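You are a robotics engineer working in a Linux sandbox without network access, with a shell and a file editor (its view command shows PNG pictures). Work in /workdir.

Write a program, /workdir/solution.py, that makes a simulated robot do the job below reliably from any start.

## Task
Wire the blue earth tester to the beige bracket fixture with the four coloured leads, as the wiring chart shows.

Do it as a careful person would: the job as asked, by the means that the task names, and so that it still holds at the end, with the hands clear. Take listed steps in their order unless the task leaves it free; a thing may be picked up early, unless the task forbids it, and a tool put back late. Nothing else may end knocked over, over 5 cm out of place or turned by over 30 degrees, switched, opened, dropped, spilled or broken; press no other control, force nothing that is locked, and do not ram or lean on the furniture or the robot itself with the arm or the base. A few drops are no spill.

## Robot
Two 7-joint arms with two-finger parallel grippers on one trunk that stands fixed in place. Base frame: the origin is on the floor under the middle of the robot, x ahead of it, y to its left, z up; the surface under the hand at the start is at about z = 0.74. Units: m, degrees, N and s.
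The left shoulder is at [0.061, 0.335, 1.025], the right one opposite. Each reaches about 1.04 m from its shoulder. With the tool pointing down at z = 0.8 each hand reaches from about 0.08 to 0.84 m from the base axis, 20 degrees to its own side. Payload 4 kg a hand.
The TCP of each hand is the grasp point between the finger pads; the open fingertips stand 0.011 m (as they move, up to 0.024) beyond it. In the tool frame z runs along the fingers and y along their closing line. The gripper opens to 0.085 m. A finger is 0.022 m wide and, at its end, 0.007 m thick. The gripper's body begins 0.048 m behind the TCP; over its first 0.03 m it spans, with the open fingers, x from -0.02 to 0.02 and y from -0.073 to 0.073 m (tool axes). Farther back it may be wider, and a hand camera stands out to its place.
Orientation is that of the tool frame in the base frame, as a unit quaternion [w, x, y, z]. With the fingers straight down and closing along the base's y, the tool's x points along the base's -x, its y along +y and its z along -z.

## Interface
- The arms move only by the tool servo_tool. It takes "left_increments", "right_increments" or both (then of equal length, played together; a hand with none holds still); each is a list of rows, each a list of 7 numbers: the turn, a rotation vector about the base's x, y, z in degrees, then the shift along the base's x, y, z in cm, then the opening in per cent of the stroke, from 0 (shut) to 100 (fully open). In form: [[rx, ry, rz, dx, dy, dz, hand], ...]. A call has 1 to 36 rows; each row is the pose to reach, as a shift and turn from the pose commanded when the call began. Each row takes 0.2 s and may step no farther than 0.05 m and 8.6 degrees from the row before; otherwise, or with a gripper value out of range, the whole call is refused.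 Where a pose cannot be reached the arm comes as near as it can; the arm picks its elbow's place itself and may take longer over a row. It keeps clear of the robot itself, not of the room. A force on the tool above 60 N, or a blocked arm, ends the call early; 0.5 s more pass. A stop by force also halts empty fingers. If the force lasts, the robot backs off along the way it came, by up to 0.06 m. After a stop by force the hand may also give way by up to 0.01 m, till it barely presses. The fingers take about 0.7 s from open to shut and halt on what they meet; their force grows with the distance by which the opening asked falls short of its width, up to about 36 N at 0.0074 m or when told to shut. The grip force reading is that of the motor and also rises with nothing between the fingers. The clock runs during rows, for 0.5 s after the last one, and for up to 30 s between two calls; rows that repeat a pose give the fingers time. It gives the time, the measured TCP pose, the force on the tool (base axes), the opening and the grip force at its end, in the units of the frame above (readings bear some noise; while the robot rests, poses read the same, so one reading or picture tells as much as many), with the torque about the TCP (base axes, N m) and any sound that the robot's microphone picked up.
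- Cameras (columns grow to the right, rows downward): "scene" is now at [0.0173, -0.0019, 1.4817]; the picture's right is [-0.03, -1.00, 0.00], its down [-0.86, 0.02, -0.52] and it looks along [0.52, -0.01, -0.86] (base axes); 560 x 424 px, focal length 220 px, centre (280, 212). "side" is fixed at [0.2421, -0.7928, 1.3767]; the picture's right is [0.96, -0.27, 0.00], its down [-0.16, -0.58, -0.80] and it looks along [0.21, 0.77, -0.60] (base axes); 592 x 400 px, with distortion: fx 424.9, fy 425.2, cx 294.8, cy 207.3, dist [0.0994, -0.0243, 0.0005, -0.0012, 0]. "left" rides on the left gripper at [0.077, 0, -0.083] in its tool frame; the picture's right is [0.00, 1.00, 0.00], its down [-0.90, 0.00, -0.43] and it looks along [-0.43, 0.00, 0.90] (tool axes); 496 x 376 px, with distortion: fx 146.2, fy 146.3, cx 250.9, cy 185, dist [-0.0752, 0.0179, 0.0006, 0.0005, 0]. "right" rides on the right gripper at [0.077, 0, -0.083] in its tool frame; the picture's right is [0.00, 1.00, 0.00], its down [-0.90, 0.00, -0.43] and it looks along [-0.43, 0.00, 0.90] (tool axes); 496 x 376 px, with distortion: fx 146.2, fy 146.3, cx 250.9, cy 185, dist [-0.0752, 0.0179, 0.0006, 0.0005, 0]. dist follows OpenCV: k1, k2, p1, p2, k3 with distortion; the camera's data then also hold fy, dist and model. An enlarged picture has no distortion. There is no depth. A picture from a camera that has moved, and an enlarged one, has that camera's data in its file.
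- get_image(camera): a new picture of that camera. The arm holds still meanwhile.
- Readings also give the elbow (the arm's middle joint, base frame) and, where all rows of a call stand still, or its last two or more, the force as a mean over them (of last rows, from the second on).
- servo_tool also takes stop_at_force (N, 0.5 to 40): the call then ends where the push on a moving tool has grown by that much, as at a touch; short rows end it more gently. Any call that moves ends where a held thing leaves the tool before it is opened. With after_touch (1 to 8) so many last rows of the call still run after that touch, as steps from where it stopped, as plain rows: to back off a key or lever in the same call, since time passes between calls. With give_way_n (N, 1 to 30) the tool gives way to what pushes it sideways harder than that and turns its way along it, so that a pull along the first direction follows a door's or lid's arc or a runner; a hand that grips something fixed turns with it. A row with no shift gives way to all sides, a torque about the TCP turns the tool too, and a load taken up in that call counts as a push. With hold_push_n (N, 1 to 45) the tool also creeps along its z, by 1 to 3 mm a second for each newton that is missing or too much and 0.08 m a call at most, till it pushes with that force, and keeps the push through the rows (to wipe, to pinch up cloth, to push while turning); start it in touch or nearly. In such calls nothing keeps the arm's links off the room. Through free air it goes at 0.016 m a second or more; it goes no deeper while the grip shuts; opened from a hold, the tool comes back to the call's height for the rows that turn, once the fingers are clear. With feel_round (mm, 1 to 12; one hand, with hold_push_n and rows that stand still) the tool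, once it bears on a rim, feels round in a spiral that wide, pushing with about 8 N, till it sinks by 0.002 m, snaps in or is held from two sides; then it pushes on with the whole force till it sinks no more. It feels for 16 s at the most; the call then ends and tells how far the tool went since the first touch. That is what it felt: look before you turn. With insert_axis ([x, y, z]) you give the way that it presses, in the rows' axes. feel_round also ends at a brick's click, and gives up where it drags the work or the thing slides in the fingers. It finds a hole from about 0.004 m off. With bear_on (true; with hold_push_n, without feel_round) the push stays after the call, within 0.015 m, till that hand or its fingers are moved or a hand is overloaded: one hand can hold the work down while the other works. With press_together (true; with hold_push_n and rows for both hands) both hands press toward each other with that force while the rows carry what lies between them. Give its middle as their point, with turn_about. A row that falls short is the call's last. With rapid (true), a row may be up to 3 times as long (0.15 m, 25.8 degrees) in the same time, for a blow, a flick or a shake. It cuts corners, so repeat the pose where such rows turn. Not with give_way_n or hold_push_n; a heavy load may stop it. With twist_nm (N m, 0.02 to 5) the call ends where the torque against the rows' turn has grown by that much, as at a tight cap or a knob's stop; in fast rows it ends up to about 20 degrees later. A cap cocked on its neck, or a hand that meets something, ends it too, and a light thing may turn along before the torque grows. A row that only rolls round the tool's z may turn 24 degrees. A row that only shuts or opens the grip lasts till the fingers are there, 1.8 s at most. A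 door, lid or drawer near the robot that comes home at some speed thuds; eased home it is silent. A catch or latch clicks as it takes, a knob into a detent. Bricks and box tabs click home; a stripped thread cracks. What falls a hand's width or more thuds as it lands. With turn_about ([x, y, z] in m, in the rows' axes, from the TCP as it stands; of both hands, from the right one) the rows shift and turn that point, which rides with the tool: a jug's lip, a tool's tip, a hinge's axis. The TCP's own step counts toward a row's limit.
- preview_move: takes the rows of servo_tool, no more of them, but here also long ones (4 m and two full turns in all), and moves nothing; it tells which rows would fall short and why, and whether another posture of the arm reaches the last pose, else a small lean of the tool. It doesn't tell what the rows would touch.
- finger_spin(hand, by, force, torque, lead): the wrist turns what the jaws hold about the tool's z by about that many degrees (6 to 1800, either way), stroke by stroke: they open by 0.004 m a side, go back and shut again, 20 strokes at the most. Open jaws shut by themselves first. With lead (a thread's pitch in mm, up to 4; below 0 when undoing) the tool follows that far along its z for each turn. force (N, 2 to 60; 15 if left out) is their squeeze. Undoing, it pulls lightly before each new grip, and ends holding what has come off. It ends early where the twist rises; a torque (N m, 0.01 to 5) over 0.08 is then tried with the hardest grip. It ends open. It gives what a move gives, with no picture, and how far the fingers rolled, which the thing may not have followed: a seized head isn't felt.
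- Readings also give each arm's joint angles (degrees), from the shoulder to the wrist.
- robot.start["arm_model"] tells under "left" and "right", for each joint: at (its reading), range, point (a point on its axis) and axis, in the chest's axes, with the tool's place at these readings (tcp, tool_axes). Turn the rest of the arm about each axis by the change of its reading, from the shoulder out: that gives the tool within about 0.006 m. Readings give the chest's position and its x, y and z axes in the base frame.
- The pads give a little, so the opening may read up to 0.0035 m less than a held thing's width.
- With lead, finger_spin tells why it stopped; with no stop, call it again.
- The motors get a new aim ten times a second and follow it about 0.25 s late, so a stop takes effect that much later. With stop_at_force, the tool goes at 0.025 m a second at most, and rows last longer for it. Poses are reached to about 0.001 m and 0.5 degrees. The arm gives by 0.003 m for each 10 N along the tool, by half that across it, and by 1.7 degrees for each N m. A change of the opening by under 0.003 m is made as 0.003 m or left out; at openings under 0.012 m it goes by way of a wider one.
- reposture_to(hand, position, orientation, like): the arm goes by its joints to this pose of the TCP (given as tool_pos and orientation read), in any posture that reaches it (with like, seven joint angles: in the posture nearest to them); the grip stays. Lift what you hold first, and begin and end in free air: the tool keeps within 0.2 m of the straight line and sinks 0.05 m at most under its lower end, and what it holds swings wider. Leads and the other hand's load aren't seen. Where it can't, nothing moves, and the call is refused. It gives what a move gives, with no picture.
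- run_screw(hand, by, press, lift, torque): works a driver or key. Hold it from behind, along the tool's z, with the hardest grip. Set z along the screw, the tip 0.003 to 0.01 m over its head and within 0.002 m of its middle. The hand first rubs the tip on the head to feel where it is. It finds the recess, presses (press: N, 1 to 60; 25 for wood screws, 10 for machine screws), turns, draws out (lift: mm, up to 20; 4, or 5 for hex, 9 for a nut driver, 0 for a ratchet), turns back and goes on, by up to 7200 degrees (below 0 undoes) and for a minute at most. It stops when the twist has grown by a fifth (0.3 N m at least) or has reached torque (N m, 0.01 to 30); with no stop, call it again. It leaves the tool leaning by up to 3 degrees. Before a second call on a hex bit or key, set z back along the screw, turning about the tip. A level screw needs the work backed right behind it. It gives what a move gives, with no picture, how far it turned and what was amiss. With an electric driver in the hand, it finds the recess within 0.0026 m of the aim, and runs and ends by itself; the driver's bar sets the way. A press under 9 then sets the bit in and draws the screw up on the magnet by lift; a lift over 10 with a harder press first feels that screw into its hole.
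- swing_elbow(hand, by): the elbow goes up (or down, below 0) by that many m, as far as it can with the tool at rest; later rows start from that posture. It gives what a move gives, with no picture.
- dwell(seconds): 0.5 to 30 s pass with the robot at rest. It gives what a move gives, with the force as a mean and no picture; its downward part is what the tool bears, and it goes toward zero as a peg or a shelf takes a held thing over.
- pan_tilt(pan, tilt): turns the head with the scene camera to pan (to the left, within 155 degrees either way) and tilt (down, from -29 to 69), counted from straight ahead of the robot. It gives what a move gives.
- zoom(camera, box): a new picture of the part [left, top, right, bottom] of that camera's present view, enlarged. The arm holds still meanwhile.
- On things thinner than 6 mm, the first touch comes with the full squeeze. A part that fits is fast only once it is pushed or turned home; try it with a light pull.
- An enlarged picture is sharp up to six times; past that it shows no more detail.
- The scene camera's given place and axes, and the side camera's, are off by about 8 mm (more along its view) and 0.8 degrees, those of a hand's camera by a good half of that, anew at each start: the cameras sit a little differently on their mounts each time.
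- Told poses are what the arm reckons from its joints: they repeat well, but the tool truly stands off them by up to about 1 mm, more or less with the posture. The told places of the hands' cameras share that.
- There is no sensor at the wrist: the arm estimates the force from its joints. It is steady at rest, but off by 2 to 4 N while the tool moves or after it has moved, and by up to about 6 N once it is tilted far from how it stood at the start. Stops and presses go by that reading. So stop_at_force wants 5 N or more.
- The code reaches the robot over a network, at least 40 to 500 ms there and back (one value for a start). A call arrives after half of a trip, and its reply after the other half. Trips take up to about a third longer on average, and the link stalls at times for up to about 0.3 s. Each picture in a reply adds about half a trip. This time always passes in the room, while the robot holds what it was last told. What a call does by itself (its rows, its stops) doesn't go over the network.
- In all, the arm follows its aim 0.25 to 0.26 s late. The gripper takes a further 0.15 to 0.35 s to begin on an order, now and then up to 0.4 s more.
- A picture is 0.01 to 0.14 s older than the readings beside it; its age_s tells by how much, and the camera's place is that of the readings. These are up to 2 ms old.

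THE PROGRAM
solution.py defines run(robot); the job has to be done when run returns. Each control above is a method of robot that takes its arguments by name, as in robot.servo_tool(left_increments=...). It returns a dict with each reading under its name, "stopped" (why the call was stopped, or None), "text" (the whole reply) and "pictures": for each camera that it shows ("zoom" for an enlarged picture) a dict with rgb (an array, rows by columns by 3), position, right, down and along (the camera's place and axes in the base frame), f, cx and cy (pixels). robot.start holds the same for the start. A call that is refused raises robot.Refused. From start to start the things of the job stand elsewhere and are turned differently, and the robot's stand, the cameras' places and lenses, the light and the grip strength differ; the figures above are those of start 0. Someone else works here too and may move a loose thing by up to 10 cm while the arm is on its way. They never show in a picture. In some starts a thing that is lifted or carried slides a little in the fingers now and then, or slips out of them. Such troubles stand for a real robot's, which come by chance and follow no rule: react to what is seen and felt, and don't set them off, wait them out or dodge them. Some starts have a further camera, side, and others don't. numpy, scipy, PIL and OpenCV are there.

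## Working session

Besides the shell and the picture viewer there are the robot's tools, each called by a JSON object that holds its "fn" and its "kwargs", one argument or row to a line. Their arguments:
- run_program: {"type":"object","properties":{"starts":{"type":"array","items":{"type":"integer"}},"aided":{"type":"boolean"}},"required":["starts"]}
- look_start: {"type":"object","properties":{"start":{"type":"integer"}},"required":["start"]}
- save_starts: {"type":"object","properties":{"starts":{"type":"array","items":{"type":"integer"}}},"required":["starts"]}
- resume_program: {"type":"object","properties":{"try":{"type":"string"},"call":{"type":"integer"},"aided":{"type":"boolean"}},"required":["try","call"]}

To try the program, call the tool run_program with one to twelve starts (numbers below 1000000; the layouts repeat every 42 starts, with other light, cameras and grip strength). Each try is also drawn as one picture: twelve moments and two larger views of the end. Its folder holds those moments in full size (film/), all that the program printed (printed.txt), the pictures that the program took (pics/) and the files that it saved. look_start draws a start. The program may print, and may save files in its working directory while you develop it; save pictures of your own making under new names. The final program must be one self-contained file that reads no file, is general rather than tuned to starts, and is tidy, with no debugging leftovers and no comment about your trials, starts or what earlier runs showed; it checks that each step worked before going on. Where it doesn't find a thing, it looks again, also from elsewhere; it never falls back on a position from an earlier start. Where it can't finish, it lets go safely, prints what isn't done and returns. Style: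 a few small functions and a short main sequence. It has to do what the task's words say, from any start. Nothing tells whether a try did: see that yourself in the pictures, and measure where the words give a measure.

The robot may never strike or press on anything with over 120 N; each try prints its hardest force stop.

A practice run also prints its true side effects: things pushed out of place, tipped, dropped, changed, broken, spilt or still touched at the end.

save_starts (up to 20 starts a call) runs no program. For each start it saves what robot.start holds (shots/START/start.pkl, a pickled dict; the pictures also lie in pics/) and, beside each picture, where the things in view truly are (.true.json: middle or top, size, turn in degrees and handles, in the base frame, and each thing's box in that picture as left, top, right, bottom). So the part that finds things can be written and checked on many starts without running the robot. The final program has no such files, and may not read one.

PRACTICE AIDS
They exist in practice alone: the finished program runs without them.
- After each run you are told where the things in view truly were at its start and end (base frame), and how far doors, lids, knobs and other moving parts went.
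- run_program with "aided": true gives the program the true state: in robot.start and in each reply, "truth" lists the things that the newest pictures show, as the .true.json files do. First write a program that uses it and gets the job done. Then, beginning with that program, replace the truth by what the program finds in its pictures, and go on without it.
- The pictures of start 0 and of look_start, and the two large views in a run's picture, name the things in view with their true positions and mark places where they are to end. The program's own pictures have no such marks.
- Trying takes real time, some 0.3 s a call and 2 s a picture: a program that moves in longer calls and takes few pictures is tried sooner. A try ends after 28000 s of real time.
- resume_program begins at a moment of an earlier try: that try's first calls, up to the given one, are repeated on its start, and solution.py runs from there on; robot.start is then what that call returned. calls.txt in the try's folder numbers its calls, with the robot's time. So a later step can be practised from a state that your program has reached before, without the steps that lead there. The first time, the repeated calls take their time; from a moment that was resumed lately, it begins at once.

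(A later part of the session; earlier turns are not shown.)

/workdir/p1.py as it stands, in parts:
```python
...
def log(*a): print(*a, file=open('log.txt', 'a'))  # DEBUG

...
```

```bash
cd /workdir; cat > summ.py <<'E'
import sys,glob,re
for d in sorted(glob.glob('runs/%s_*'%sys.argv[1]),key=lambda d:int(d.split('start')[1])):
    if len(sys.argv)>2 and d.split('start')[1] not in sys.argv[2:]: continue
    try: L=open(d+'/log.txt').read().split('\n')
    except: continue
    print('#####',d)
    blocks=[];
    for l in L:
        if l.startswith('==') or not blocks: blocks.append([])
        blocks[-1].append(l)
    for b in blocks:
        t='\n'.join(b)
        if any(k in t for k in ('TROUBLE','SHORT','stop:','lay ')) or t.count('socket ')>1:
            print(' | '.join(re.sub(r'\s+',' ',l.strip())[:170] for l in b if l.strip() and not l.startswith('{') and not any(k in l for k in ('scene-hand','width','home?'))))
E
python3 summ.py 015 2 3 6 7 8 10 1 4 9
```

```text
##### runs/015_start1
== 49 yellow tester 1 [0.479 0.2 0.746] 70 True True 8 | fit [0.4773 0.2002 0.7443] [0.264 0.964 0.039] 1.0 | held [-15.1 -0.1 24.6] [0.6 9.7] 1.0 0.0125 | held [-14.6 -0.4 24.2] [ 0.2 10.7] 1.0 0.0125 | socket [ 0. -0.2 0.2] touch 1.2 [-2.7, -0.1, -0.4] | push 8 [ 5.5 -0. -0.1] [-2.0, 0.0, -0.1] False | push 20 [11.4 -0.2 -0. ] [-2.1, -0.1, -0.2] False | push 28 [11.9 -0. -0.2] [-21.3, 2.9, 6.0] False | push 36 [16.2 -0.2 -0.5] [-28.2, 5.5, 8.6] True | SHORT [0.562 0.051 0.84 ] [0.5712 0.0506 0.8351] [19.6, 45.2, -20.4, 83.9, 27.0, 47.5, 129.1] | SHORT [0.571 0.051 0.96 ] [0.5768 0.0514 0.9655] [17.6, 37.0, -24.6, 73.7, 23.1, 64.5, 134.3]
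== 110 yellow fixture 1 [ 0.529 -0.448 0.746] -70 True False 7 | lay right 2 [ 0.506 -0.392 0.764] -70 [ 0.476 -0.362 0.764] -70
== 147 yellow fixture 2 [ 0.508 -0.417 0.746] -50 True True 7 | fit [ 0.5048 -0.4121 0.7452] [ 0.587 -0.809 -0.025] 1.0 | held [-15.3 2.1 24.2] [-0.8 10.8] 1.0 0.0125 | held [-16.4 1.5 23.8] [-0.9 10.6] 1.0 0.0125 | socket [0. 1. 0.1] touch 1.3 [-0.3, 0.6, -0.9] | push 8 [ 9.9 -0.2 -0.1] [-0.8, 0.1, -1.0] False | push 20 [11.7 -0. -0.2] [-17.0, 0.7, 4.6] False | push 28 [16.1 -0.4 -0.5] [-23.5, 1.5, 7.8] True | SHORT [ 0.561 -0.404 0.839] [ 0.5699 -0.4034 0.8376] [-31.2, 40.5, -33.7, 99.6, 32.1, 39.0, 162.6] | SHORT [ 0.57 -0.403 0.96 ] [ 0.5723 -0.404 0.962 ] [-37.8, 32.4, -44.7, 89.8, 26.0, 57.3, 168.1]
== 197 blue fixture 1 [ 0.452 -0.469 0.746] -70 True True 6 | fit [ 0.4533 -0.4662 0.7454] [ 0.364 -0.931 -0.023] 1.0 | held [-17.1 1.2 24.1] [-0.9 10.5] 1.0 0.0127 | held [-16.8 1.2 24. ] [-0.8 10.5] 1.0 0.0127 | socket [ 0. 0.7 -0.3] touch 1.1 [-1.7, 1.0, 0.7] | push 8 [10.5 -0.2 0.4] [-1.2, -0.5, 0.3] False | push 20 [15.5 -0.3 0.3] [-10.0, -0.4, 3.8] True | SHORT [ 0.559 -0.351 0.84 ] [ 0.5638 -0.351 0.8391] [-19.9, 36.9, -25.8, 102.8, 27.4, 35.3, 159.1]
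== 246 blue tester 1 [0.437 0.061 0.746] 70 True True 5 | fit [0.4342 0.06 0.7449] [0.268 0.963 0.022] 1.0 | held [-16. 0. 24.4] [0.5 9.9] 1.0 0.0125 | held [-15.3 -0.3 23.9] [ 0.4 10.6] 1.0 0.0125 | socket [ 0. -0.1 -0.4] touch 0.3 [-1.4, 1.2, -1.1] | push 8 [10.7 0.3 0.1] [-2.4, 0.3, -1.2] False | push 20 [15.6 0.2 -0.2] [-10.1, 2.7, 1.8] True | SHORT [ 0.56 -0.053 0.84 ] [ 0.5658 -0.0527 0.8389] [31.2, 50.8, -18.4, 70.4, 25.9, 55.1, 124.2]
== 301 red tester 1 [0.385 0.115 0.746] 70 True True 4 | fit [0.3837 0.1142 0.7445] [0.338 0.941 0.014] 1.0 | held [-16.1 -0.3 23.9] [0.3 9.7] 1.0 0.0125 | held [-15.3 -0.3 24.5] [ 0.3 11.2] 0.97 0.0125 | socket [ 0. -0.1 0.2] touch 1.6 [-2.7, -0.3, -1.5] | push 8 [ 5.4 -0.1 0.3] [-0.3, -0.6, -0.6] False | push 20 [11.1 -0.3 0.3] [-3.2, -0.8, -1.6] False | push 28 [11.3 -0.3 0.1] [-20.9, 2.0, 6.6] False | push 36 [13. -0. -1.7] [-31.2, 3.3, 9.5] False | push 45 [20. -0.1 -3.3] [-30.0, 3.9, 6.9] True | SHORT [0.566 0.102 0.837] [0.5713 0.1027 0.8284] [12.7, 43.9, -22.3, 88.9, 28.2, 44.8, 132.5] | SHORT [0.571 0.103 0.96 ] [0.5837 0.1029 0.9713] [10.2, 34.4, -27.3, 77.9, 23.6, 62.6, 138.6]
== 364 red fixture 1 [ 0.379 -0.336 0.746] -80 True True 3 | fit [ 0.3791 -0.3343 0.7453] [ 0.12 -0.993 -0.009] 1.0 | held [-15.8 1.5 23.7] [-0.6 10.2] 1.0 0.0125 | held [-16.5 1.6 23.7] [-0.7 10.2] 1.0 0.0125 | socket [ 0. 1.1 -0.2] touch 1.2 [-1.9, 0.8, 1.3] | push 8 [ 5.8 -0.2 -0. ] [-1.4, 0.4, -0.4] False | push 20 [11.8 -0.1 0. ] [-2.1, 0.6, -0.4] False | push 28 [15.8 -0.1 -0.2] [-14.5, 0.7, 4.6] True | SHORT [ 0.56 -0.3 0.839] [ 0.5672 -0.3003 0.8391] [-22.9, 42.0, -41.6, 101.0, 43.1, 42.6, 140.7]
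== 416 green tester 1 [0.313 0.047 0.746] 70 True True 2 | fit [0.3142 0.0484 0.7441] [0.372 0.927 0.043] 1.0 | held [-16.3 -0.4 25. ] [0.5 9.1] 1.0 0.0125 | held [-16.5 -0.1 24.5] [0.4 9.4] 1.0 0.0125 | socket [-0. 0. 0.1] touch 2.0 [-1.3, 0.1, -0.8] | push 8 [5. 0.2 0.4] [-2.6, 0.9, 0.5] False | push 20 [11.6 0.3 0.3] [-16.8, 4.8, 6.3] False | push 28 [15.9 0.2 -0.9] [-23.5, 5.9, 6.9] True | SHORT [ 0.563 -0.001 0.84 ] [ 0.5716 -0.0013 0.8362] [24.6, 49.2, -20.6, 74.6, 25.4, 54.2, 128.2] | SHORT [ 0.572 -0.001 0.96 ] [ 0.5757 -0.0012 0.9636] [23.9, 41.7, -23.5, 64.8, 22.8, 70.1, 132.2]
== 477 green fixture 1 [ 0.305 -0.299 0.746] -110 True True 1 | fit [ 0.3068 -0.3004 0.7441] [-0.308 -0.951 0.018] 1.0 | held [-15.6 1.2 24.5] [-1.1 9.2] 0.99 0.0125 | held [-15.1 1.7 23.9] [-0.8 10. ] 1.0 0.0125 | socket [ 0. 1.3 -0.4] touch 0.9 [-1.7, 1.2, 0.8] | push 8 [ 5.3 -0.1 0. ] [-1.4, 1.4, -1.2] False | push 20 [11. -0.1 -0.1] [-1.7, 0.5, 2.4] False | push 28 [12.2 -0.2 -0.8] [-20.0, -1.1, 9.1] False | push 36 [16.3 -0.2 -1.2] [-29.2, -1.4, 10.2] True | SHORT [ 0.563 -0.247 0.839] [ 0.5708 -0.2475 0.8333] [-17.5, 45.5, -45.0, 97.7, 46.8, 47.3, 132.2] | SHORT [ 0.559 -0.247 0.839] [ 0.5654 -0.2466 0.8449] [-17.3, 42.6, -44.5, 100.7, 47.9, 45.1, 129.3]
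##### runs/015_start2
== 47 yellow fixture 1 [ 0.583 -0.275 0.746] -70 True False 8 | lay right 23 [ 0.563 -0.009 0.764] -100 [ 0.503 -0.009 0.764] -100
== 90 yellow fixture 2 [ 0.594 -0.259 0.746] -50 True False 8 | lay right 2 [ 0.557 -0.212 0.764] -62 [ 0.497 -0.242 0.764] -82
== 130 yellow fixture 3 [ 0.509 -0.303 0.746] -80 True True 8 | lay right 2 [ 0.496 -0.245 0.764] -78 [ 0.496 -0.305 0.764] -78
== 168 yellow fixture 4 [ 0.514 -0.364 0.746] -70 True True 8 | fit [ 0.5125 -0.3628 0.7457] [ 0.277 -0.961 -0.023] 1.0 | held [-17. 2.1 23.7] [-0.7 10.7] 1.0 0.0126 | held [-17.2 2.1 23.7] [-0.9 10.3] 1.0 0.0126 | socket [0. 0.9 0.4] touch 1.0 [-1.3, 1.0, -1.5] | push 8 [ 5. -0.4 -0.5] [-2.2, 1.7, -1.0] False | push 20 [11.4 -0.2 -0.3] [-2.3, 0.9, 0.7] False | push 28 [11.7 -0.1 -1.2] [-22.0, 0.7, 7.0] False | push 36 [12.4 -0.1 -3.2] [-33.1, 1.2, 8.9] False | push 45 [13.2 -0.1 -4.4] [-33.7, 4.6, 10.6] False | SHORT [ 0.592 -0.253 0.803] [ 0.6122 -0.2534 0.8028] [-3.6, 45.4, -20.2, 91.2, 26.0, 39.0, 151.3] | SHORT [ 0.585 -0.254 0.805] [ 0.589 -0.2542 0.8066] [-3.4, 41.6, -19.0, 99.2, 27.5, 32.2, 148.0] | held [-15.3 2. 21.6] [-0.3 9.9] 1.0 0.0126 | socket [0. 0.7 0.2] touch 0.5 [-2.2, 0.8, -1.1] | push 8 [ 5. -0. -0.2] [-3.5, 2.4, -3.2] False | push 20 [11.1 -0.2 -0. ] [-18.5, 1.9, 1.5] False | push 28 [16.1 -0.1 -0. ] [-24.8, 0.5, 2.9] True | SHORT [ 0.611 -0.253 0.839] [ 0.6199 -0.2527 0.837 ] [-4.9, 43.3, -22.7, 88.4, 25.2, 44.1, 151.8] | SHORT [ 0.62 -0.253 0.96 ] [ 0.6235 -0.2533 0.9623] [-7.5, 35.1, -27.8, 78.5, 20.8, 61.4, 156.7]
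== 246 yellow tester 1 [0.599 0.256 0.746] 60 True False 7 | lay left 7 [0.555 0.156 0.764] 74 [0.525 0.186 0.764] 74
== 284 yellow tester 2 [0.572 0.287 0.746] 60 True True 7 | fit [0.5679 0.2833 0.7454] [ 0.487 0.873 -0.007] 1.0 | held [-16.4 -0.7 23.9] [0.5 9.8] 1.0 0.0129 | held [-16.2 -0.8 23.9] [0.3 9.8] 1.0 0.0129 | socket [ 0. -0.1 -0.2] touch 0.6 [-2.8, 0.3, 1.1] | push 8 [10.6 0.1 0.1] [-1.1, -0.1, 1.6] False | push 20 [16. -0. -0.2] [-10.9, 0.5, 4.2] True | SHORT [0.61 0.2 0.84] [0.6154 0.2009 0.8397] [3.7, 42.4, -17.6, 87.9, 21.3, 43.3, 149.7]
== 334 blue fixture 1 [ 0.569 -0.183 0.746] -60 True True 6 | fit [ 0.5674 -0.1825 0.7456] [ 0.438 -0.899 -0.016] 1.0 | held [-16.4 2. 23.6] [-0.7 10.5] 1.0 0.0126 | held [-16.3 2.3 23.4] [-0.6 11.1] 1.0 0.0126 | socket [ 0. 0.9 -0.3] touch 0.4 [-2.9, 0.9, -0.9] | push 8 [ 9.5 0.2 -0.1] [-3.3, 1.4, -1.4] False | push 20 [14.4 -0.2 -0.4] [-13.6, 2.7, 2.5] True | SHORT [ 0.607 -0.201 0.839] [ 0.6126 -0.2017 0.8391] [4.0, 41.6, -17.3, 89.9, 22.3, 41.2, 148.5]
== 384 blue tester 1 [0.498 0.248 0.746] 70 True True 5 | fit [0.4926 0.2452 0.7453] [0.261 0.965 0.005] 1.0 | held [-15.9 -0.9 24.3] [0.3 9.9] 1.0 0.0129 | held [-16.2 -0.6 24. ] [ 0.3 10. ] 1.0 0.0129 | socket [ 0. -0.2 -0.3] touch 0.6 [-2.5, 1.0, 0.4] | push 8 [ 1.8 0. -0.4] [-3.5, -0.1, 0.6] False | held [-15.8 -1. 24.3] [0.1 9.8] 1.0 0.0129 | socket [ 0. -0.2 -0.6] touch 0.3 [-1.7, 0.6, 1.0] | push 8 [10.2 -0.3 0.1] [-1.9, 1.0, -1.5] False | push 20 [12.7 -0.2 0. ] [-14.5, 2.9, 0.8] False | push 28 [16.2 -0.2 -0.4] [-22.2, 4.7, 4.0] True | SHORT [0.611 0.096 0.84 ] [0.6208 0.095 0.8399] [12.8, 47.8, -22.1, 77.7, 26.7, 50.9, 137.2]
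== 451 red tester 1 [0.435 0.288 0.746] 70 True True 4 | fit [0.4308 0.2853 0.7448] [0.316 0.949 0.021] 1.0 | held [-16.4 -0.5 24.3] [0.4 9.7] 1.0 0.0129 | held [-16.5 -0.4 24.4] [0.4 9.4] 1.0 0.0129 | socket [-0. 0.1 -0.2] touch 1.2 [-1.8, 1.2, 0.2] | push 8 [5.5 0.1 0.1] [-2.6, 1.8, -0.5] False | push 20 [11.5 0.4 0.2] [-18.1, 2.7, 5.4] False | push 28 [16. 0.3 -1.7] [-24.4, 2.2, 6.5] True | SHORT [0.612 0.252 0.839] [0.6215 0.2525 0.8385] [-5.8, 43.7, -24.1, 87.7, 25.8, 45.0, 151.9] | SHORT [0.622 0.252 0.96 ] [0.6234 0.2525 0.9627] [-8.1, 35.5, -29.0, 78.1, 21.3, 61.9, 156.6]
== 506 red fixture 1 [ 0.438 -0.185 0.746] -80 True True 3 | fit [ 0.437 -0.1851 0.7456] [ 0.155 -0.988 -0.014] 1.0 | held [-16.7 2.3 23.9] [-0.7 10.8] 1.0 0.0126 | held [-16.5 2. 23.9] [-0.6 10.7] 1.0 0.0126 | socket [ 0. 0.8 -0.2] touch 0.3 [-2.6, 1.0, -1.0] | push 8 [11. -0. 0.] [-1.2, 1.1, -2.3] False | push 20 [16. 0. -0.] [-10.2, -0.9, 1.1] True | SHORT [ 0.609 -0.15 0.84 ] [ 0.6137 -0.1505 0.8399] [5.3, 44.7, -24.7, 85.6, 29.7, 45.9, 138.6]
== 559 green tester 1 [0.357 0.219 0.746] 70 True True 2 | fit [0.3529 0.219 0.7444] [0.301 0.953 0.03 ] 1.0 | held [-15.5 -0.7 24.1] [0.4 9.5] 1.0 0.0126 | held [-15.6 -0.5 23.8] [0.4 9.7] 1.0 0.0126 | socket [-0. 0.1 -0.3] touch 1.1 [-3.5, 0.9, -0.2] | push 8 [5. 0.2 0.4] [-1.9, 0.5, 0.3] False | push 20 [11.2 0.1 0.2] [-2.4, 1.2, 1.5] False | push 28 [11.8 -0. -1.3] [-21.0, 3.6, 8.1] False | push 36 [12.4 0. -2.7] [-32.5, 5.4, 10.6] False | push 45 [17.7 -0. -3.8] [-35.8, 5.1, 11.6] True | SHORT [0.62 0.148 0.803] [0.622 0.1439 0.8025] [3.1, 52.2, -30.9, 80.5, 36.2, 50.2, 135.2] | SHORT [0.618 0.144 0.837] [0.6222 0.1467 0.826 ] [2.0, 50.4, -32.4, 79.6, 34.8, 53.1, 136.7] | SHORT [0.622 0.147 0.96 ] [0.6352 0.1482 0.9737] [0.9, 41.4, -36.8, 68.1, 29.9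, 69.9, 143.0]
##### runs/015_start3
== 103 yellow fixture 1 [ 0.609 -0.369 0.746] -70 True False 7 | lay left 47 [0.516 0.117 0.764] 50 [0.546 0.087 0.764] 30 | TROUBLE the lead caught on something or slipped out
== 140 yellow fixture 2 [ 0.614 -0.362 0.746] -60 True False 7 | lay right 37 [0.51 0.027 0.764] -90 [0.54 0.057 0.764] -110 | TROUBLE the yellow cable doesn't lie free
== 162 yellow fixture 3 [ 0.614 -0.362 0.746] -60 True False 7 | lay right 37 [0.51 0.027 0.764] -90 [0.54 0.057 0.764] -110 | TROUBLE the yellow cable doesn't lie free
== 183 yellow fixture 4 [ 0.614 -0.362 0.746] -60 True False 7 | lay right 37 [0.51 0.027 0.764] -90 [0.54 0.057 0.764] -110 | TROUBLE the yellow cable doesn't lie free
== 205 blue tester 1 [0.485 0.337 0.746] 80 True True 7 | fit [0.4851 0.3335 0.745 ] [0.204 0.979 0.016] 1.0 | held [-16.1 0.8 23.9] [0.4 9.9] 1.0 0.0125 | held [-15.1 1. 23.6] [ 0.3 10.1] 1.0 0.0125 | socket [ 0. -0.2 -0.2] touch 1.0 [-0.9, 0.1, -0.8] | push 8 [5.7 0.1 0. ] [-1.7, -0.2, -1.1] False | push 20 [11.3 -0.1 -0.3] [-17.6, 4.0, 4.0] False | push 28 [16. -0.1 -1.2] [-24.9, 5.9, 7.8] True | SHORT [0.612 0.047 0.839] [0.6201 0.0461 0.8359] [17.4, 51.0, -23.1, 71.9, 27.8, 54.5, 133.5] | SHORT [0.62 0.046 0.96 ] [0.624 0.047 0.9637] [16.9, 44.0, -26.1, 61.2, 24.8, 70.9, 138.1]
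== 267 blue fixture 1 [ 0.574 -0.236 0.746] -60 True False 6 | lay right 3 [ 0.532 -0.181 0.764] -48 [ 0.472 -0.211 0.764] -48
== 306 blue fixture 2 [ 0.525 -0.255 0.746] -30 True True 6 | fit [ 0.5219 -0.2532 0.7461] [ 0.831 -0.556 -0.013] 1.0 | held [-16.6 -0.2 23.2] [-0.5 10.7] 1.0 0.0125 | held [-16.5 0. 23.2] [-0.3 10.6] 1.0 0.0125 | socket [ 0. 0.2 -0.1] touch 0.8 [-1.0, -0.8, -0.7] | push 8 [5.7 0.1 0. ] [-1.7, 0.0, 0.1] False | push 20 [10.9 0. -0.1] [-3.3, -1.6, -1.7] False | push 28 [11.5 0. -0. ] [-20.8, -1.4, 4.5] False | push 36 [16.2 0.1 -1.1] [-29.0, -2.1, 8.3] True | SHORT [ 0.612 -0.251 0.839] [ 0.6204 -0.2503 0.8344] [0.4, 42.0, -13.9, 89.0, 16.7, 41.5, 158.3] | SHORT [ 0.62 -0.25 0.96] [ 0.6261 -0.2514 0.9648] [-2.0, 33.2, -18.0, 78.9, 14.1, 59.3, 161.4]
== 361 red tester 1 [0.402 0.242 0.746] 70 True True 5 | fit [0.4021 0.2431 0.7442] [0.276 0.961 0.034] 1.0 | held [-16.3 1. 25.3] [0.4 8.9] 1.0 0.0125 | held [-15.8 0.6 24.6] [0.5 9.7] 1.0 0.0125 | socket [ 0. -0.2 -0.1] touch 1.6 [-1.8, 0.7, -0.4] | push 8 [ 7.2 -0.3 0.3] [1.0, 0.0, -0.6] False | push 20 [11.7 -0.4 -0. ] [-17.2, 2.0, 8.2] False | push 28 [16.3 -0.4 -0.9] [-22.2, 2.7, 8.0] True | SHORT [0.612 0.203 0.84 ] [0.62 0.2033 0.8365] [-0.8, 44.8, -25.3, 86.1, 28.4, 46.3, 145.2] | SHORT [0.62 0.203 0.96 ] [0.6235 0.2035 0.9631] [-3.1, 36.8, -30.3, 76.1, 23.6, 63.2, 150.6]
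== 417 red fixture 1 [ 0.428 -0.234 0.746] -80 True True 4 | fit [ 0.4259 -0.2312 0.746 ] [ 0.136 -0.991 -0.01 ] 1.0 | held [-18.2 -0.1 23.9] [-0.6 10.2] 1.0 0.0127 | held [-18.4 0.2 24. ] [-0.5 10. ] 1.0 0.0127 | socket [0. 0.2 0. ] touch 1.3 [-1.5, -0.4, 1.2] | push 8 [9.9 0.2 0. ] [-1.8, 0.2, -0.3] False | push 20 [14.3 0.3 -0.6] [-14.4, -2.5, 3.4] False | push 28 [15.9 0.1 -0.5] [-19.6, -2.7, 6.0] True | SHORT [ 0.61 -0.199 0.84 ] [ 0.6204 -0.1991 0.8391] [-0.7, 44.3, -25.4, 86.9, 28.5, 45.2, 144.4]
== 472 green tester 1 [0.363 0.158 0.746] 70 True True 3 | fit [0.3643 0.1591 0.7442] [0.336 0.941 0.031] 1.0 | held [-16.5 0.7 24.4] [0.4 8.4] 1.0 0.0125 | held [-15.6 0.7 23.9] [0.4 9.1] 1.0 0.0125 | socket [ 0. -0.2 -0.1] touch 1.7 [-0.5, 0.8, -0.7] | push 8 [ 8.9 -0.1 0.6] [-1.7, 0.5, -1.4] False | push 20 [11.5 -0.4 -0.3] [-1.6, 0.5, -1.1] False | push 28 [13.9 -0.2 -1. ] [-17.2, 3.0, 3.7] False | push 36 [15.9 -0.4 -1.3] [-23.9, 3.4, 6.5] True | SHORT [0.613 0.099 0.839] [0.6204 0.0987 0.834 ] [11.8, 49.0, -23.0, 76.4, 26.1, 52.4, 138.7] | SHORT [0.62 0.099 0.96 ] [0.6257 0.0993 0.9657] [10.9, 41.4, -26.5, 65.8, 23.0, 69.2, 143.2]
== 534 green fixture 1 [ 0.369 -0.207 0.746] -100 True True 2 | fit [ 0.3661 -0.2059 0.7454] [-0.254 -0.967 -0.006] 1.0 | held [-16.8 0. 24.1] [-0.7 10.2] 1.0 0.0125 | held [-16.7 -0. 24.2] [-0.6 10.1] 1.0 0.0125 | socket [ 0. 0.3 -0.3] touch 0.8 [-1.1, -1.3, -1.0] | push 8 [ 7. -0.3 -0.2] [1.5, -1.3, -0.6] False | push 20 [11.9 -0.1 -0.2] [-16.4, -3.1, 5.1] False | push 28 [16. -0.2 -0.9] [-21.4, -1.7, 8.1] True | SHORT [ 0.611 -0.147 0.839] [ 0.6203 -0.1459 0.838 ] [2.0, 48.1, -32.3, 82.2, 36.0, 51.0, 135.0]
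== 592 yellow fixture 5 [ 0.619 -0.37 0.746] -60 True False 1 | lay right 16 [ 0.548 -0.185 0.764] -62 [ 0.518 -0.155 0.764] -82 | TROUBLE the yellow cable doesn't lie free
== 610 yellow fixture 6 [ 0.619 -0.371 0.746] -60 True False 1 | lay right 16 [ 0.546 -0.187 0.764] -62 [ 0.516 -0.157 0.764] -82 | TROUBLE the yellow cable doesn't lie free
== 629 yellow fixture 7 [ 0.619 -0.371 0.746] -60 True False 1 | lay right 16 [ 0.546 -0.187 0.764] -62 [ 0.516 -0.157 0.764] -82 | TROUBLE the yellow cable doesn't lie free
== 648 yellow fixture 8 [ 0.619 -0.371 0.746] -60 True False 1 | lay right 16 [ 0.546 -0.187 0.764] -62 [ 0.516 -0.157 0.764] -82 | TROUBLE the yellow cable doesn't lie free
== 668 yellow fixture 9 [ 0.619 -0.371 0.746] -60 True False 1 | lay right 16 [ 0.546 -0.187 0.764] -62 [ 0.516 -0.157 0.764] -82 | TROUBLE the yellow cable doesn't lie free
< truncated lines 40-86 >
...e yellow lead has no free stretch to take it by
== 61 yellow tester 2 [0.649 0.125 0.746] 80 True False 8 | TROUBLE the yellow lead has no free stretch to take it by
== 61 yellow tester 3 [0.649 0.125 0.746] 80 True False 8 | TROUBLE the yellow lead has no free stretch to take it by
== 61 yellow tester 4 [0.649 0.125 0.746] 80 True False 8 | TROUBLE the yellow lead has no free stretch to take it by
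== 61 yellow fixture 1 [ 0.708 -0.511 0.746] -70 True False 8 | TROUBLE the yellow lead has no free stretch to take it by
== 61 yellow fixture 2 [ 0.711 -0.508 0.746] -60 True False 8 | lay right 33 [ 0.658 -0.151 0.764] 92 [ 0.508 -0.241 0.764] 92 | TROUBLE it found no way there; nothing moved
== 90 yellow fixture 3 [ 0.711 -0.508 0.746] -60 True False 8 | TROUBLE the yellow lead has no free stretch to take it by
== 90 yellow fixture 4 [ 0.711 -0.508 0.746] -60 True False 8 | lay right 33 [ 0.658 -0.151 0.764] 92 [ 0.538 -0.091 0.764] 92
== 212 blue fixture 1 [ 0.521 -0.494 0.746] -80 True True 7 | fit [ 0.5185 -0.4903 0.7457] [ 0.083 -0.996 -0.028] 0.98 | held [-18.5 1. 24.3] [-0.7 9.3] 0.93 0.0129 | held [-18.8 1.1 24.2] [-0.5 9.4] 0.9 0.0129 | socket [ 0. 0.5 -0.2] touch 1.4 [-1.2, 0.3, 0.8] | push 8 [ 7. -0.2 0.1] [1.0, 0.0, -1.6] False | push 20 [15.2 -0.2 -0.3] [-11.9, -0.6, 4.3] True | SHORT [ 0.659 -0.352 0.84 ] [ 0.6632 -0.3516 0.84 ] [-16.5, 47.8, -26.2, 79.3, 25.5, 49.2, 164.4]
== 265 red tester 1 [0.485 0.045 0.746] 70 True True 6 | fit [0.4838 0.0473 0.7456] [0.366 0.93 0.015] 1.0 | held [-15.7 2.8 23.7] [ 0.3 10. ] 0.83 0.0125 | held [-15.2 2.3 23.3] [ 0.2 10.1] 1.0 0.0125 | socket [0. 0.2 0. ] touch 1.0 [-2.7, -0.2, -0.8] | push 8 [11.1 0.2 0.3] [-1.8, -1.6, 0.0] False | push 20 [16.3 0.1 0.3] [-11.5, 0.3, 2.3] True | SHORT [0.662 0.103 0.84 ] [0.666 0.1029 0.8396] [17.4, 50.4, -9.9, 68.9, 14.6, 52.6, 148.9]
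== 322 red fixture 1 [ 0.472 -0.332 0.746] -80 True True 5 | fit [ 0.4708 -0.33 0.7455] [ 0.117 -0.993 -0.026] 0.99 | held [-16.9 0.7 23.6] [-0.5 10.5] 1.0 0.0129 | held [-16.8 1.1 23.5] [-0.3 10.3] 0.93 0.0129 | socket [ 0. 0.4 -0.4] touch 0.2 [-3.5, 0.2, 0.0] | push 8 [ 5.1 -0.1 -0.4] [-3.5, -0.1, 0.9] False | push 20 [11.7 -0.1 -0.4] [-1.2, -0.3, 0.0] False | push 28 [15.2 -0.2 -0.5] [-15.6, -1.9, 3.9] True | SHORT [ 0.658 -0.299 0.839] [ 0.6661 -0.2988 0.8399] [-11.5, 47.9, -27.4, 79.7, 28.8, 48.7, 156.5]
== 377 green fixture 1 [ 0.416 -0.306 0.746] -80 True True 4 | fit [ 0.4171 -0.3043 0.7455] [ 0.239 -0.971 -0.016] 0.99 | held [-18.3 0.9 24. ] [-0.6 9.3] 0.99 0.0129 | held [-18.6 0.7 23.9] [-0.4 9.2] 0.97 0.0129 | socket [ 0. 0.2 -0.2] touch 1.2 [-2.8, 1.3, -0.2] | push 8 [ 5.9 -0.3 -0.3] [-1.7, -0.6, 0.5] False | push 20 [12.3 -0.1 -1.3] [-17.9, -2.5, 4.2] False | push 28 [16.5 0. -2. ] [-23.1, -4.3, 6.9] True | SHORT [ 0.661 -0.247 0.839] [ 0.6708 -0.2462 0.8384] [-5.4, 49.7, -26.8, 75.6, 28.3, 52.2, 152.7]
== 436 green tester 1 [0.453 0.074 0.746] 100 True True 3 | fit [0.4522 0.0764 0.7456] [-0.09 0.996 0.002] 0.99 | held [-16.3 1.8 23.2] [ 0. 10.1] 1.0 0.0125 | held [-16.6 2.1 22.7] [-0. 10.4] 1.0 0.0125 | socket [0. 0.3 0.2] touch 1.5 [-2.5, 0.5, -1.2] | push 8 [ 1.5 0.4 -0.4] [-3.0, -0.6, 1.5] False | held [-16.4 2.2 22.9] [-0.1 10.4] 1.0 0.0125 | socket [0. 0.3 0.3] touch 1.5 [-1.5, 0.2, -0.3] | push 8 [9.8 0. 0. ] [-1.6, -1.2, -1.0] False | push 20 [13.8 0. 0. ] [-15.4, 2.4, 4.1] False | push 28 [15.9 -0.2 -0.3] [-22.5, 5.3, 7.1] True | SHORT [ 0.661 -0.002 0.839] [ 0.6697 -0.0022 0.8377] [24.9, 58.7, -15.8, 52.1, 21.2, 63.5, 139.4]
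== 510 yellow fixture 5 [ 0.675 -0.417 0.746] -50 True False 2 | lay right 10 [ 0.596 -0.304 0.764] -58 [ 0.536 -0.364 0.764] -78
== 550 yellow fixture 6 [ 0.614 -0.314 0.746] 30 True False 2 | lay right 4 [ 0.547 -0.357 0.764] -142 [ 0.517 -0.387 0.764] 138
== 594 yellow fixture 7 [ 0.567 -0.448 0.746] -50 True True 2 | fit [ 0.5649 -0.4475 0.7462] [ 0.578 -0.815 -0.026] 1.0 | held [-18.9 0.6 24.3] [-0.5 9.7] 0.93 0.0129 | held [-18.7 1.1 24.1] [-0.3 9. ] 0.97 0.0129 | socket [ 0. 0.4 -0.4] touch 1.4 [-2.3, -0.2, 0.6] | push 8 [ 5.3 -0.1 0.2] [-1.5, 0.3, 0.0] False | push 20 [11.7 0.2 -1.2] [-2.5, 0.3, -0.1] False | push 28 [15.4 -0. -1.5] [-14.8, -1.1, 2.5] True | SHORT [ 0.659 -0.404 0.839] [ 0.6658 -0.4035 0.84 ] [-24.3, 50.1, -31.9, 77.1, 29.8, 51.8, 167.1]
== 648 yellow tester 5 [0.613 0.109 0.746] 80 True False 1 | lay left 16 [ 0.54 -0.075 0.764] 58 [ 0.51 -0.105 0.764] 78
== 689 yellow tester 6 [0.575 0.08 0.746] 80 True True 1 | lay left 2 [0.564 0.021 0.764] 72 [ 0.534 -0.009 0.764] 72
== 730 yellow tester 7 [0.55 0.05 0.746] 80 True True 1 | fit [0.5487 0.0506 0.7462] [ 0.234 0.972 -0.014] 1.0 | held [-16. 2.3 23.7] [ 0.2 10.7] 1.0 0.0125 | held [-15.9 2.2 23.5] [-0.1 10.2] 1.0 0.0125 | socket [ 0. 0.3 -0.1] touch 1.1 [0.8, -2.0, -0.3] | push 8 [ 6.1 -0.1 -0. ] [-1.7, -0.4, 0.6] False | push 20 [11.7 -0.2 -0. ] [-17.6, 2.4, 6.9] False | push 28 [15.9 -0.2 -0.3] [-23.6, 5.1, 7.7] True | SHORT [0.662 0.05 0.839] [0.67 0.0504 0.8361] [19.3, 55.1, -16.7, 60.7, 21.6, 58.4, 141.8] | SHORT [0.659 0.105 0.839] [0.6622 0.1051 0.8429] [13.7, 50.1, -17.4, 70.8, 22.4, 52.2, 143.7]
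##### runs/015_start9
== 45 yellow tester 1 [0.612 0.389 0.746] 70 True True 8 | fit [0.6072 0.3893 0.7451] [0.292 0.956 0.011] 1.0 | held [-15.6 -0.2 23.6] [-0.2 9.8] 1.0 0.0126 | held [-15.4 -0.2 23.1] [-0.2 9.9] 1.0 0.0126 | socket [0. 0.5 0. ] touch 1.3 [0.6, 0.5, 0.8] | push 8 [ 5.4 -0. 0.4] [-0.3, 0.5, 2.0] False | push 20 [11.7 -0.2 0.5] [-2.5, 0.4, 2.2] False | push 28 [16.1 -0.2 0.3] [-13.7, 2.1, 4.7] True | SHORT [0.662 0.15 0.84 ] [0.6683 0.1501 0.8384] [11.4, 49.2, -12.9, 72.2, 17.1, 51.2, 151.1]
== 104 yellow fixture 1 [ 0.65 -0.309 0.746] -80 True False 7 | lay right 16 [ 0.633 -0.114 0.764] -56 [ 0.603 -0.144 0.764] -76
== 143 yellow fixture 2 [ 0.669 -0.334 0.746] -60 True False 7 | lay right 13 [ 0.603 -0.179 0.764] -64 [ 0.543 -0.179 0.764] -84
== 182 yellow fixture 3 [ 0.636 -0.316 0.746] -40 True True 7 | lay right 2 [ 0.588 -0.279 0.764] -40 [ 0.528 -0.279 0.764] -60
== 219 yellow fixture 4 [ 0.558 -0.33 0.746] -60 True True 7 | fit [ 0.5564 -0.327 0.7463] [ 0.548 -0.836 -0.027] 1.0 | held [-15.9 -1.4 23.3] [-0.3 11. ] 0.93 0.0126 | held [-16.1 -1.1 23. ] [-0.1 11.1] 0.97 0.0126 | socket [ 0. -0.1 0.3] touch 1.3 [-1.3, -0.6, 1.3] | push 8 [ 6.8 0.1 -0.2] [1.2, -1.4, 0.4] False | push 20 [11. -0. -0.2] [-17.7, -1.8, 7.2] False | push 28 [15.8 -0. -0.1] [-25.8, -1.6, 10.2] True | SHORT [ 0.659 -0.303 0.839] [ 0.6695 -0.3026 0.8362] [-7.9, 46.9, -19.5, 79.9, 21.3, 46.1, 161.9] | SHORT [ 0.67 -0.303 0.96 ] [ 0.6716 -0.3029 0.963 ] [-9.4, 39.1, -23.5, 70.1, 18.4, 62.9, 165.4]
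== 270 blue fixture 1 [ 0.527 -0.228 0.746] -80 True True 6 | fit [ 0.5232 -0.2268 0.7459] [ 0.104 -0.994 -0.008] 1.0 | held [-15.9 -1.4 23.6] [-0.5 11. ] 1.0 0.0126 | held [-15.8 -1.1 23.7] [-0.4 10.5] 0.96 0.0126 | socket [-0. 0. 0.2] touch 1.2 [-1.3, -0.1, 1.3] | push 8 [ 5.5 -0.1 -0.1] [-1.0, -1.1, 0.7] False | push 20 [11.1 -0.2 -0.1] [-1.2, -1.9, 3.8] False | push 28 [11.9 -0. -0.3] [-21.4, -4.3, 11.1] False | push 36 [16.1 -0.1 -0.8] [-30.4, -2.8, 13.4] True | SHORT [ 0.661 -0.251 0.84 ] [ 0.67 -0.2505 0.8342] [-5.7, 49.4, -25.7, 77.0, 27.3, 50.1, 153.6] | SHORT [ 0.67 -0.25 0.96] [ 0.6749 -0.2501 0.9648] [-6.6, 41.9, -29.7, 66.3, 23.7, 66.9, 158.0]
== 325 blue tester 1 [0.561 0.197 0.746] 70 True True 5 | fit [0.5572 0.197 0.7457] [ 0.333 0.943 -0.002] 1.0 | held [-15.9 0.2 23. ] [ 0.1 11.2] 0.97 0.0126 | held [-16. 0.2 22.5] [ 0. 11.] 0.93 0.0126 | socket [0. 0.4 0.5] touch 1.1 [-0.5, 1.7, 0.4] | push 8 [12. 0.5 0. ] [1.5, 0.4, 1.0] False | push 20 [16. 0.4 -0.1] [-8.8, 2.1, 3.1] True | SHORT [0.66 0.046 0.839] [0.6648 0.0457 0.8394] [21.0, 53.6, -14.2, 63.0, 20.0, 56.3, 141.6]
== 379 red tester 1 [0.481 0.202 0.746] 70 True True 4 | fit [0.4793 0.2041 0.7454] [0.33 0.944 0.01 ] 1.0 | held [-15.9 -0.1 23.4] [ 0. 10.6] 1.0 0.0126 | held [-15.7 -0.1 22.8] [-0.2 10.8] 0.97 0.0126 | socket [ 0. 0.3 -0.1] touch 0.8 [-0.9, -0.8, 2.1] | push 8 [9.4 0.4 0.3] [-0.3, -1.4, 0.9] False | push 20 [11.8 0.3 0.5] [-1.6, -1.4, 1.9] False | push 28 [14.5 0.1 -0. ] [-16.6, 0.6, 6.8] True | SHORT [0.66 0.203 0.839] [0.667 0.2025 0.838 ] [0.8, 48.5, -22.9, 77.1, 26.6, 49.0, 149.3]
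== 433 red fixture 1 [ 0.483 -0.237 0.746] -80 True True 3 | fit [ 0.4789 -0.2345 0.7458] [ 0.145 -0.989 -0.017] 1.0 | held [-15. -1.3 23.4] [-0.2 11. ] 1.0 0.0126 | held [-15.1 -1.3 23.1] [-0.3 11.2] 1.0 0.0126 | socket [ 0. -0.1 0.4] touch 0.9 [-1.8, -1.1, 0.3] | push 8 [ 5.4 -0.3 -0.2] [-1.7, -0.4, 2.1] False | push 20 [11.6 -0.5 -0.3] [-3.1, -0.6, 1.6] False | push 28 [16. -0.3 -0.3] [-16.8, -2.7, 9.0] True | SHORT [ 0.659 -0.199 0.839] [ 0.6657 -0.1992 0.8385] [0.1, 48.6, -25.3, 78.0, 29.8, 48.7, 146.1]
== 487 green fixture 1 [ 0.421 -0.202 0.746] -70 True True 2 | fit [ 0.4192 -0.1998 0.7455] [ 0.368 -0.93 -0.012] 0.99 | held [-16.3 -1.1 23.4] [-0.1 11.2] 0.99 0.0126 | held [-16.1 -1.1 23.3] [-0. 10.9] 0.99 0.0126 | socket [-0. 0. 0.4] touch 1.7 [-1.7, -0.7, 1.4] | push 8 [ 5.5 -0.3 -0.4] [-1.3, -1.7, 1.3] False | push 20 [11.5 -0.2 -0.4] [-1.8, -1.9, -0.2] False | push 28 [12.1 -0.2 -0.3] [-22.3, -4.2, 8.3] False | push 36 [16.2 -0.1 -0.7] [-28.3, -5.1, 8.3] True | SHORT [ 0.66 -0.147 0.839] [ 0.6698 -0.1465 0.8354] [6.4, 51.1, -23.5, 72.2, 27.5, 52.2, 144.3] | SHORT [ 0.67 -0.146 0.96 ] [ 0.6734 -0.1469 0.9633] [5.8, 44.1, -26.9, 61.4, 24.4, 68.8, 148.9]
##### runs/015_start10
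== 48 blue tester 1 [0.52 0.107 0.746] 70 True True 8 | fit [0.52 0.1059 0.745 ] [0.332 0.943 0.016] 1.0 | held [-16.6 0.9 23.3] [0.9 9.6] 1.0 0.0124 | held [-16.1 0.8 23.1] [ 0.7 10. ] 0.97 0.0124 | socket [-0. 0.1 -0.7] touch -0.1 [-1.5, 0.5, -0.4] | push 8 [9.8 0.1 0.1] [-0.2, -1.0, 0.4] False | push 20 [11.9 0. -0. ] [-17.6, 1.8, 6.7] False | push 28 [16. 0.1 -0.3] [-23.6, 4.0, 7.8] True | SHORT [ 0.563 -0.003 0.839] [ 0.5711 -0.003 0.8367] [27.5, 47.9, -15.4, 76.0, 21.7, 51.6, 130.1] | SHORT [ 0.571 -0.003 0.96 ] [ 0.575 -0.0012 0.9623] [26.4, 40.6, -18.4, 66.0, 19.6, 68.2, 134.0]
== 106 blue fixture 1 [ 0.519 -0.425 0.746] -70 True True 7 | fit [ 0.519 -0.4215 0.7455] [ 0.357 -0.934 -0.021] 1.0 | held [-19.9 1.1 24.5] [-0.9 9.1] 0.93 0.0128 | held [-20.7 0.9 25. ] [-0.9 7.9] 0.93 0.0128 | TROUBLE the pin didn't meet the box
== 162 blue fixture 2 [ 0.524 -0.423 0.746] -60 True True 7 | fit [ 0.5226 -0.4199 0.7452] [ 0.417 -0.908 -0.021] 1.0 | held [-18.4 0.7 24.3] [-0.8 9.9] 1.0 0.0124 | held [-18.5 1.2 24.3] [-0.7 9.5] 1.0 0.0124 | socket [ 0. 0.8 -0.3] touch 1.7 [-0.1, 1.6, -0.4] | push 8 [9.1 0.1 0.1] [-3.0, 0.6, 0.4] False | push 20 [14. 0. -0.2] [-14.8, 1.1, 5.6] False | push 28 [15.7 0.2 -0.7] [-21.2, 1.5, 7.6] True | SHORT [ 0.56 -0.301 0.839] [ 0.5698 -0.3015 0.8383] [-10.7, 37.3, -21.0, 99.9, 21.8, 37.4, 158.6]
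== 236 yellow tester 1 [0.35 0.358 0.746] 80 True True 6 | fit [0.349 0.3522 0.7452] [0.16 0.987 0.014] 1.0 | held [-17.2 1. 23.4] [0.7 9.8] 1.0 0.0124 | held [-16.8 0.5 22.7] [0.6 9.8] 0.93 0.0124 | socket [ 0. -0.1 -0.2] touch 0.7 [-1.1, -0.1, 0.1] | push 8 [5.5 0.1 0. ] [-0.9, -0.8, 1.2] False | push 20 [11.4 -0.2 0.1] [-1.7, 0.2, 0.3] False | push 28 [11.8 -0. -0.1] [-19.9, 2.3, 6.9] False | push 36 [16.5 -0.2 -1.5] [-26.6, 3.8, 7.1] True | SHORT [0.563 0.102 0.838] [0.5709 0.1019 0.8346] [4.5, 47.3, -37.6, 88.0, 41.5, 50.9, 123.1] | SHORT [0.571 0.102 0.96 ] [0.5772 0.102 0.965 ] [2.2, 38.8, -43.4, 77.8, 34.2, 66.9, 131.0]
== 317 yellow fixture 1 [ 0.469 -0.285 0.746] -60 True False 5 | lay right 39 [0.395 0.112 0.764] -128 [0.425 0.052 0.764] -148
== 381 yellow fixture 2 [ 0.472 -0.279 0.746] -50 True False 5 | lay right 9 [ 0.396 -0.175 0.764] -64 [ 0.426 -0.295 0.764] -84
== 420 yellow fixture 3 [ 0.486 -0.4 0.746] -50 True True 5 | lay right 2 [ 0.446 -0.355 0.764] -54 [ 0.416 -0.385 0.764] -54
== 455 yellow fixture 4 [ 0.449 -0.435 0.746] -60 True True 5 | fit [ 0.4482 -0.4301 0.7451] [ 0.465 -0.885 -0.023] 1.0 | held [-18.3 0.8 23.9] [-0.6 10.7] 1.0 0.0128 | held [-18.2 1.2 24.4] [-0.6 9.4] 1.0 0.0128 | socket [ 0. 0.8 -0.5] touch 1.7 [-2.1, 2.2, -0.3] | push 8 [ 9.2 -0. -0.2] [-1.0, 0.9, -0.7] False | push 20 [12.1 -0.3 -0.4] [-17.2, 1.4, 6.1] False | push 28 [16. 0.1 -1.7] [-23.8, 1.0, 7.1] True | SHORT [ 0.561 -0.353 0.839] [ 0.5704 -0.3533 0.8371] [-22.9, 39.9, -30.6, 99.0, 29.6, 40.3, 158.1] | SHORT [ 0.57 -0.353 0.96 ] [ 0.5724 -0.3538 0.9626] [-27.7, 30.5, -38.1, 89.5, 22.2, 57.8, 164.7]
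== 507 red tester 1 [0.377 0.19 0.746] 90 True True 4 | fit [0.3773 0.1858 0.7453] [-0.03 1. 0.001] 1.0 | held [-17.9 0.7 24.3] [1. 9.9] 1.0 0.0124 | held [-18.2 0.6 24.2] [0.7 9.8] 0.93 0.0124 | socket [-0. 0.1 0.2] touch 1.5 [-0.9, -1.9, 0.8] | push 8 [10.1 0.1 -0.2] [-2.1, -1.0, 0.8] False | push 20 [13.8 -0.1 -0.4] [-12.8, 0.5, 4.7] False | push 28 [16.1 -0.2 -0.9] [-21.1, 2.0, 8.2] True | SHORT [0.56 0.154 0.839] [0.5706 0.1542 0.8384] [4.7, 41.2, -26.0, 93.9, 31.3, 42.9, 134.5]
== 563 red fixture 1 [ 0.404 -0.302 0.746] -90 True True 3 | fit [ 0.402 -0.3015 0.7443] [-0.104 -0.994 -0.011] 1.0 | held [-16.6 1.1 21.7] [-0.4 5.2] 1.0 0.0124 | held [-17.2 1.1 21.6] [-0.6 4.5] 1.0 0.0124 | TROUBLE the red plug sits too deep in the fingers
== 613 red fixture 2 [ 0.406 -0.302 0.746] -90 True True 3 | fit [ 0.4054 -0.3009 0.7443] [-0.047 -0.999 -0.01 ] 1.0 | held [-18.1 1. 25.2] [-0.7 10.7] 1.0 0.0128 | held [-17.9 0.9 25.8] [-0.5 11. ] 0.97 0.0128 | socket [ 0. 0.5 -0.7] touch 1.6 [-2.1, 1.4, -0.4] | push 8 [ 7. -0.1 -0. ] [2.1, 2.8, -0.8] False | push 20 [11.2 -0.3 -0.5] [-17.1, 1.2, 8.2] False | push 28 [15.7 0.2 -1.6] [-21.1, 1.5, 8.4] True | SHORT [ 0.559 -0.249 0.839] [ 0.5695 -0.2495 0.8376] [-10.1, 39.6, -31.2, 100.1, 35.8, 39.4, 140.1]
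== 666 green tester 1 [0.324 0.057 0.746] 70 True True 2 | fit [0.3266 0.0587 0.7449] [0.335 0.942 0.026] 1.0 | held [-16.6 0.9 23.2] [ 0.8 10.1] 0.99 0.0124 | held [-16.8 0.7 23.2] [ 0.8 10. ] 0.99 0.0124 | socket [-0. 0.1 -0.3] touch 0.8 [-1.5, -0.7, -0.2] | push 8 [ 5.8 -0.1 -0.1] [-1.3, -1.5, 0.7] False | push 20 [11.7 -0.2 -0.2] [-17.1, 2.3, 6.0] False | push 28 [16.2 -0. -0.8] [-21.9, 3.1, 6.4] True | SHORT [0.562 0.05 0.839] [0.5707 0.05 0.8355] [19.5, 45.6, -20.7, 83.0, 26.7, 48.6, 130.1] | SHORT [0.571 0.05 0.96 ] [0.5749 0.0505 0.9633] [17.8, 37.6, -24.7, 72.8, 22.9, 65.7, 135.2]
== 726 green fixture 1 [ 0.328 -0.262 0.746] -100 True True 1 | fit [ 0.3289 -0.2615 0.744 ] [-0.218 -0.976 0.007] 1.0 | held [-17.7 1. 24.8] [-0.6 9.6] 1.0 0.0124 | held [-18.1 1.1 24.4] [-0.5 9.6] 0.99 0.0124 | socket [ 0. 0.6 -0.5] touch 1.9 [-1.8, 1.9, -0.3] | push 8 [5.2 0. 0.4] [-1.2, 1.3, -0.8] False | push 20 [11.3 0.1 0.4] [-3.2, 1.9, -1.1] False | push 28 [11.5 -0. -0.2] [-20.3, 0.4, 6.3] False | push 36 [16.2 0.2 -1.4] [-28.3, 0.3, 8.4] True | SHORT [ 0.562 -0.197 0.839] [ 0.5704 -0.197 0.8347] [-9.1, 44.9, -40.7, 95.2, 42.7, 47.3, 130.3] | SHORT [ 0.559 -0.197 0.839] [ 0.5646 -0.1966 0.8445] [-8.0, 41.9, -39.5, 98.5, 44.3, 44.7, 126.7]
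```

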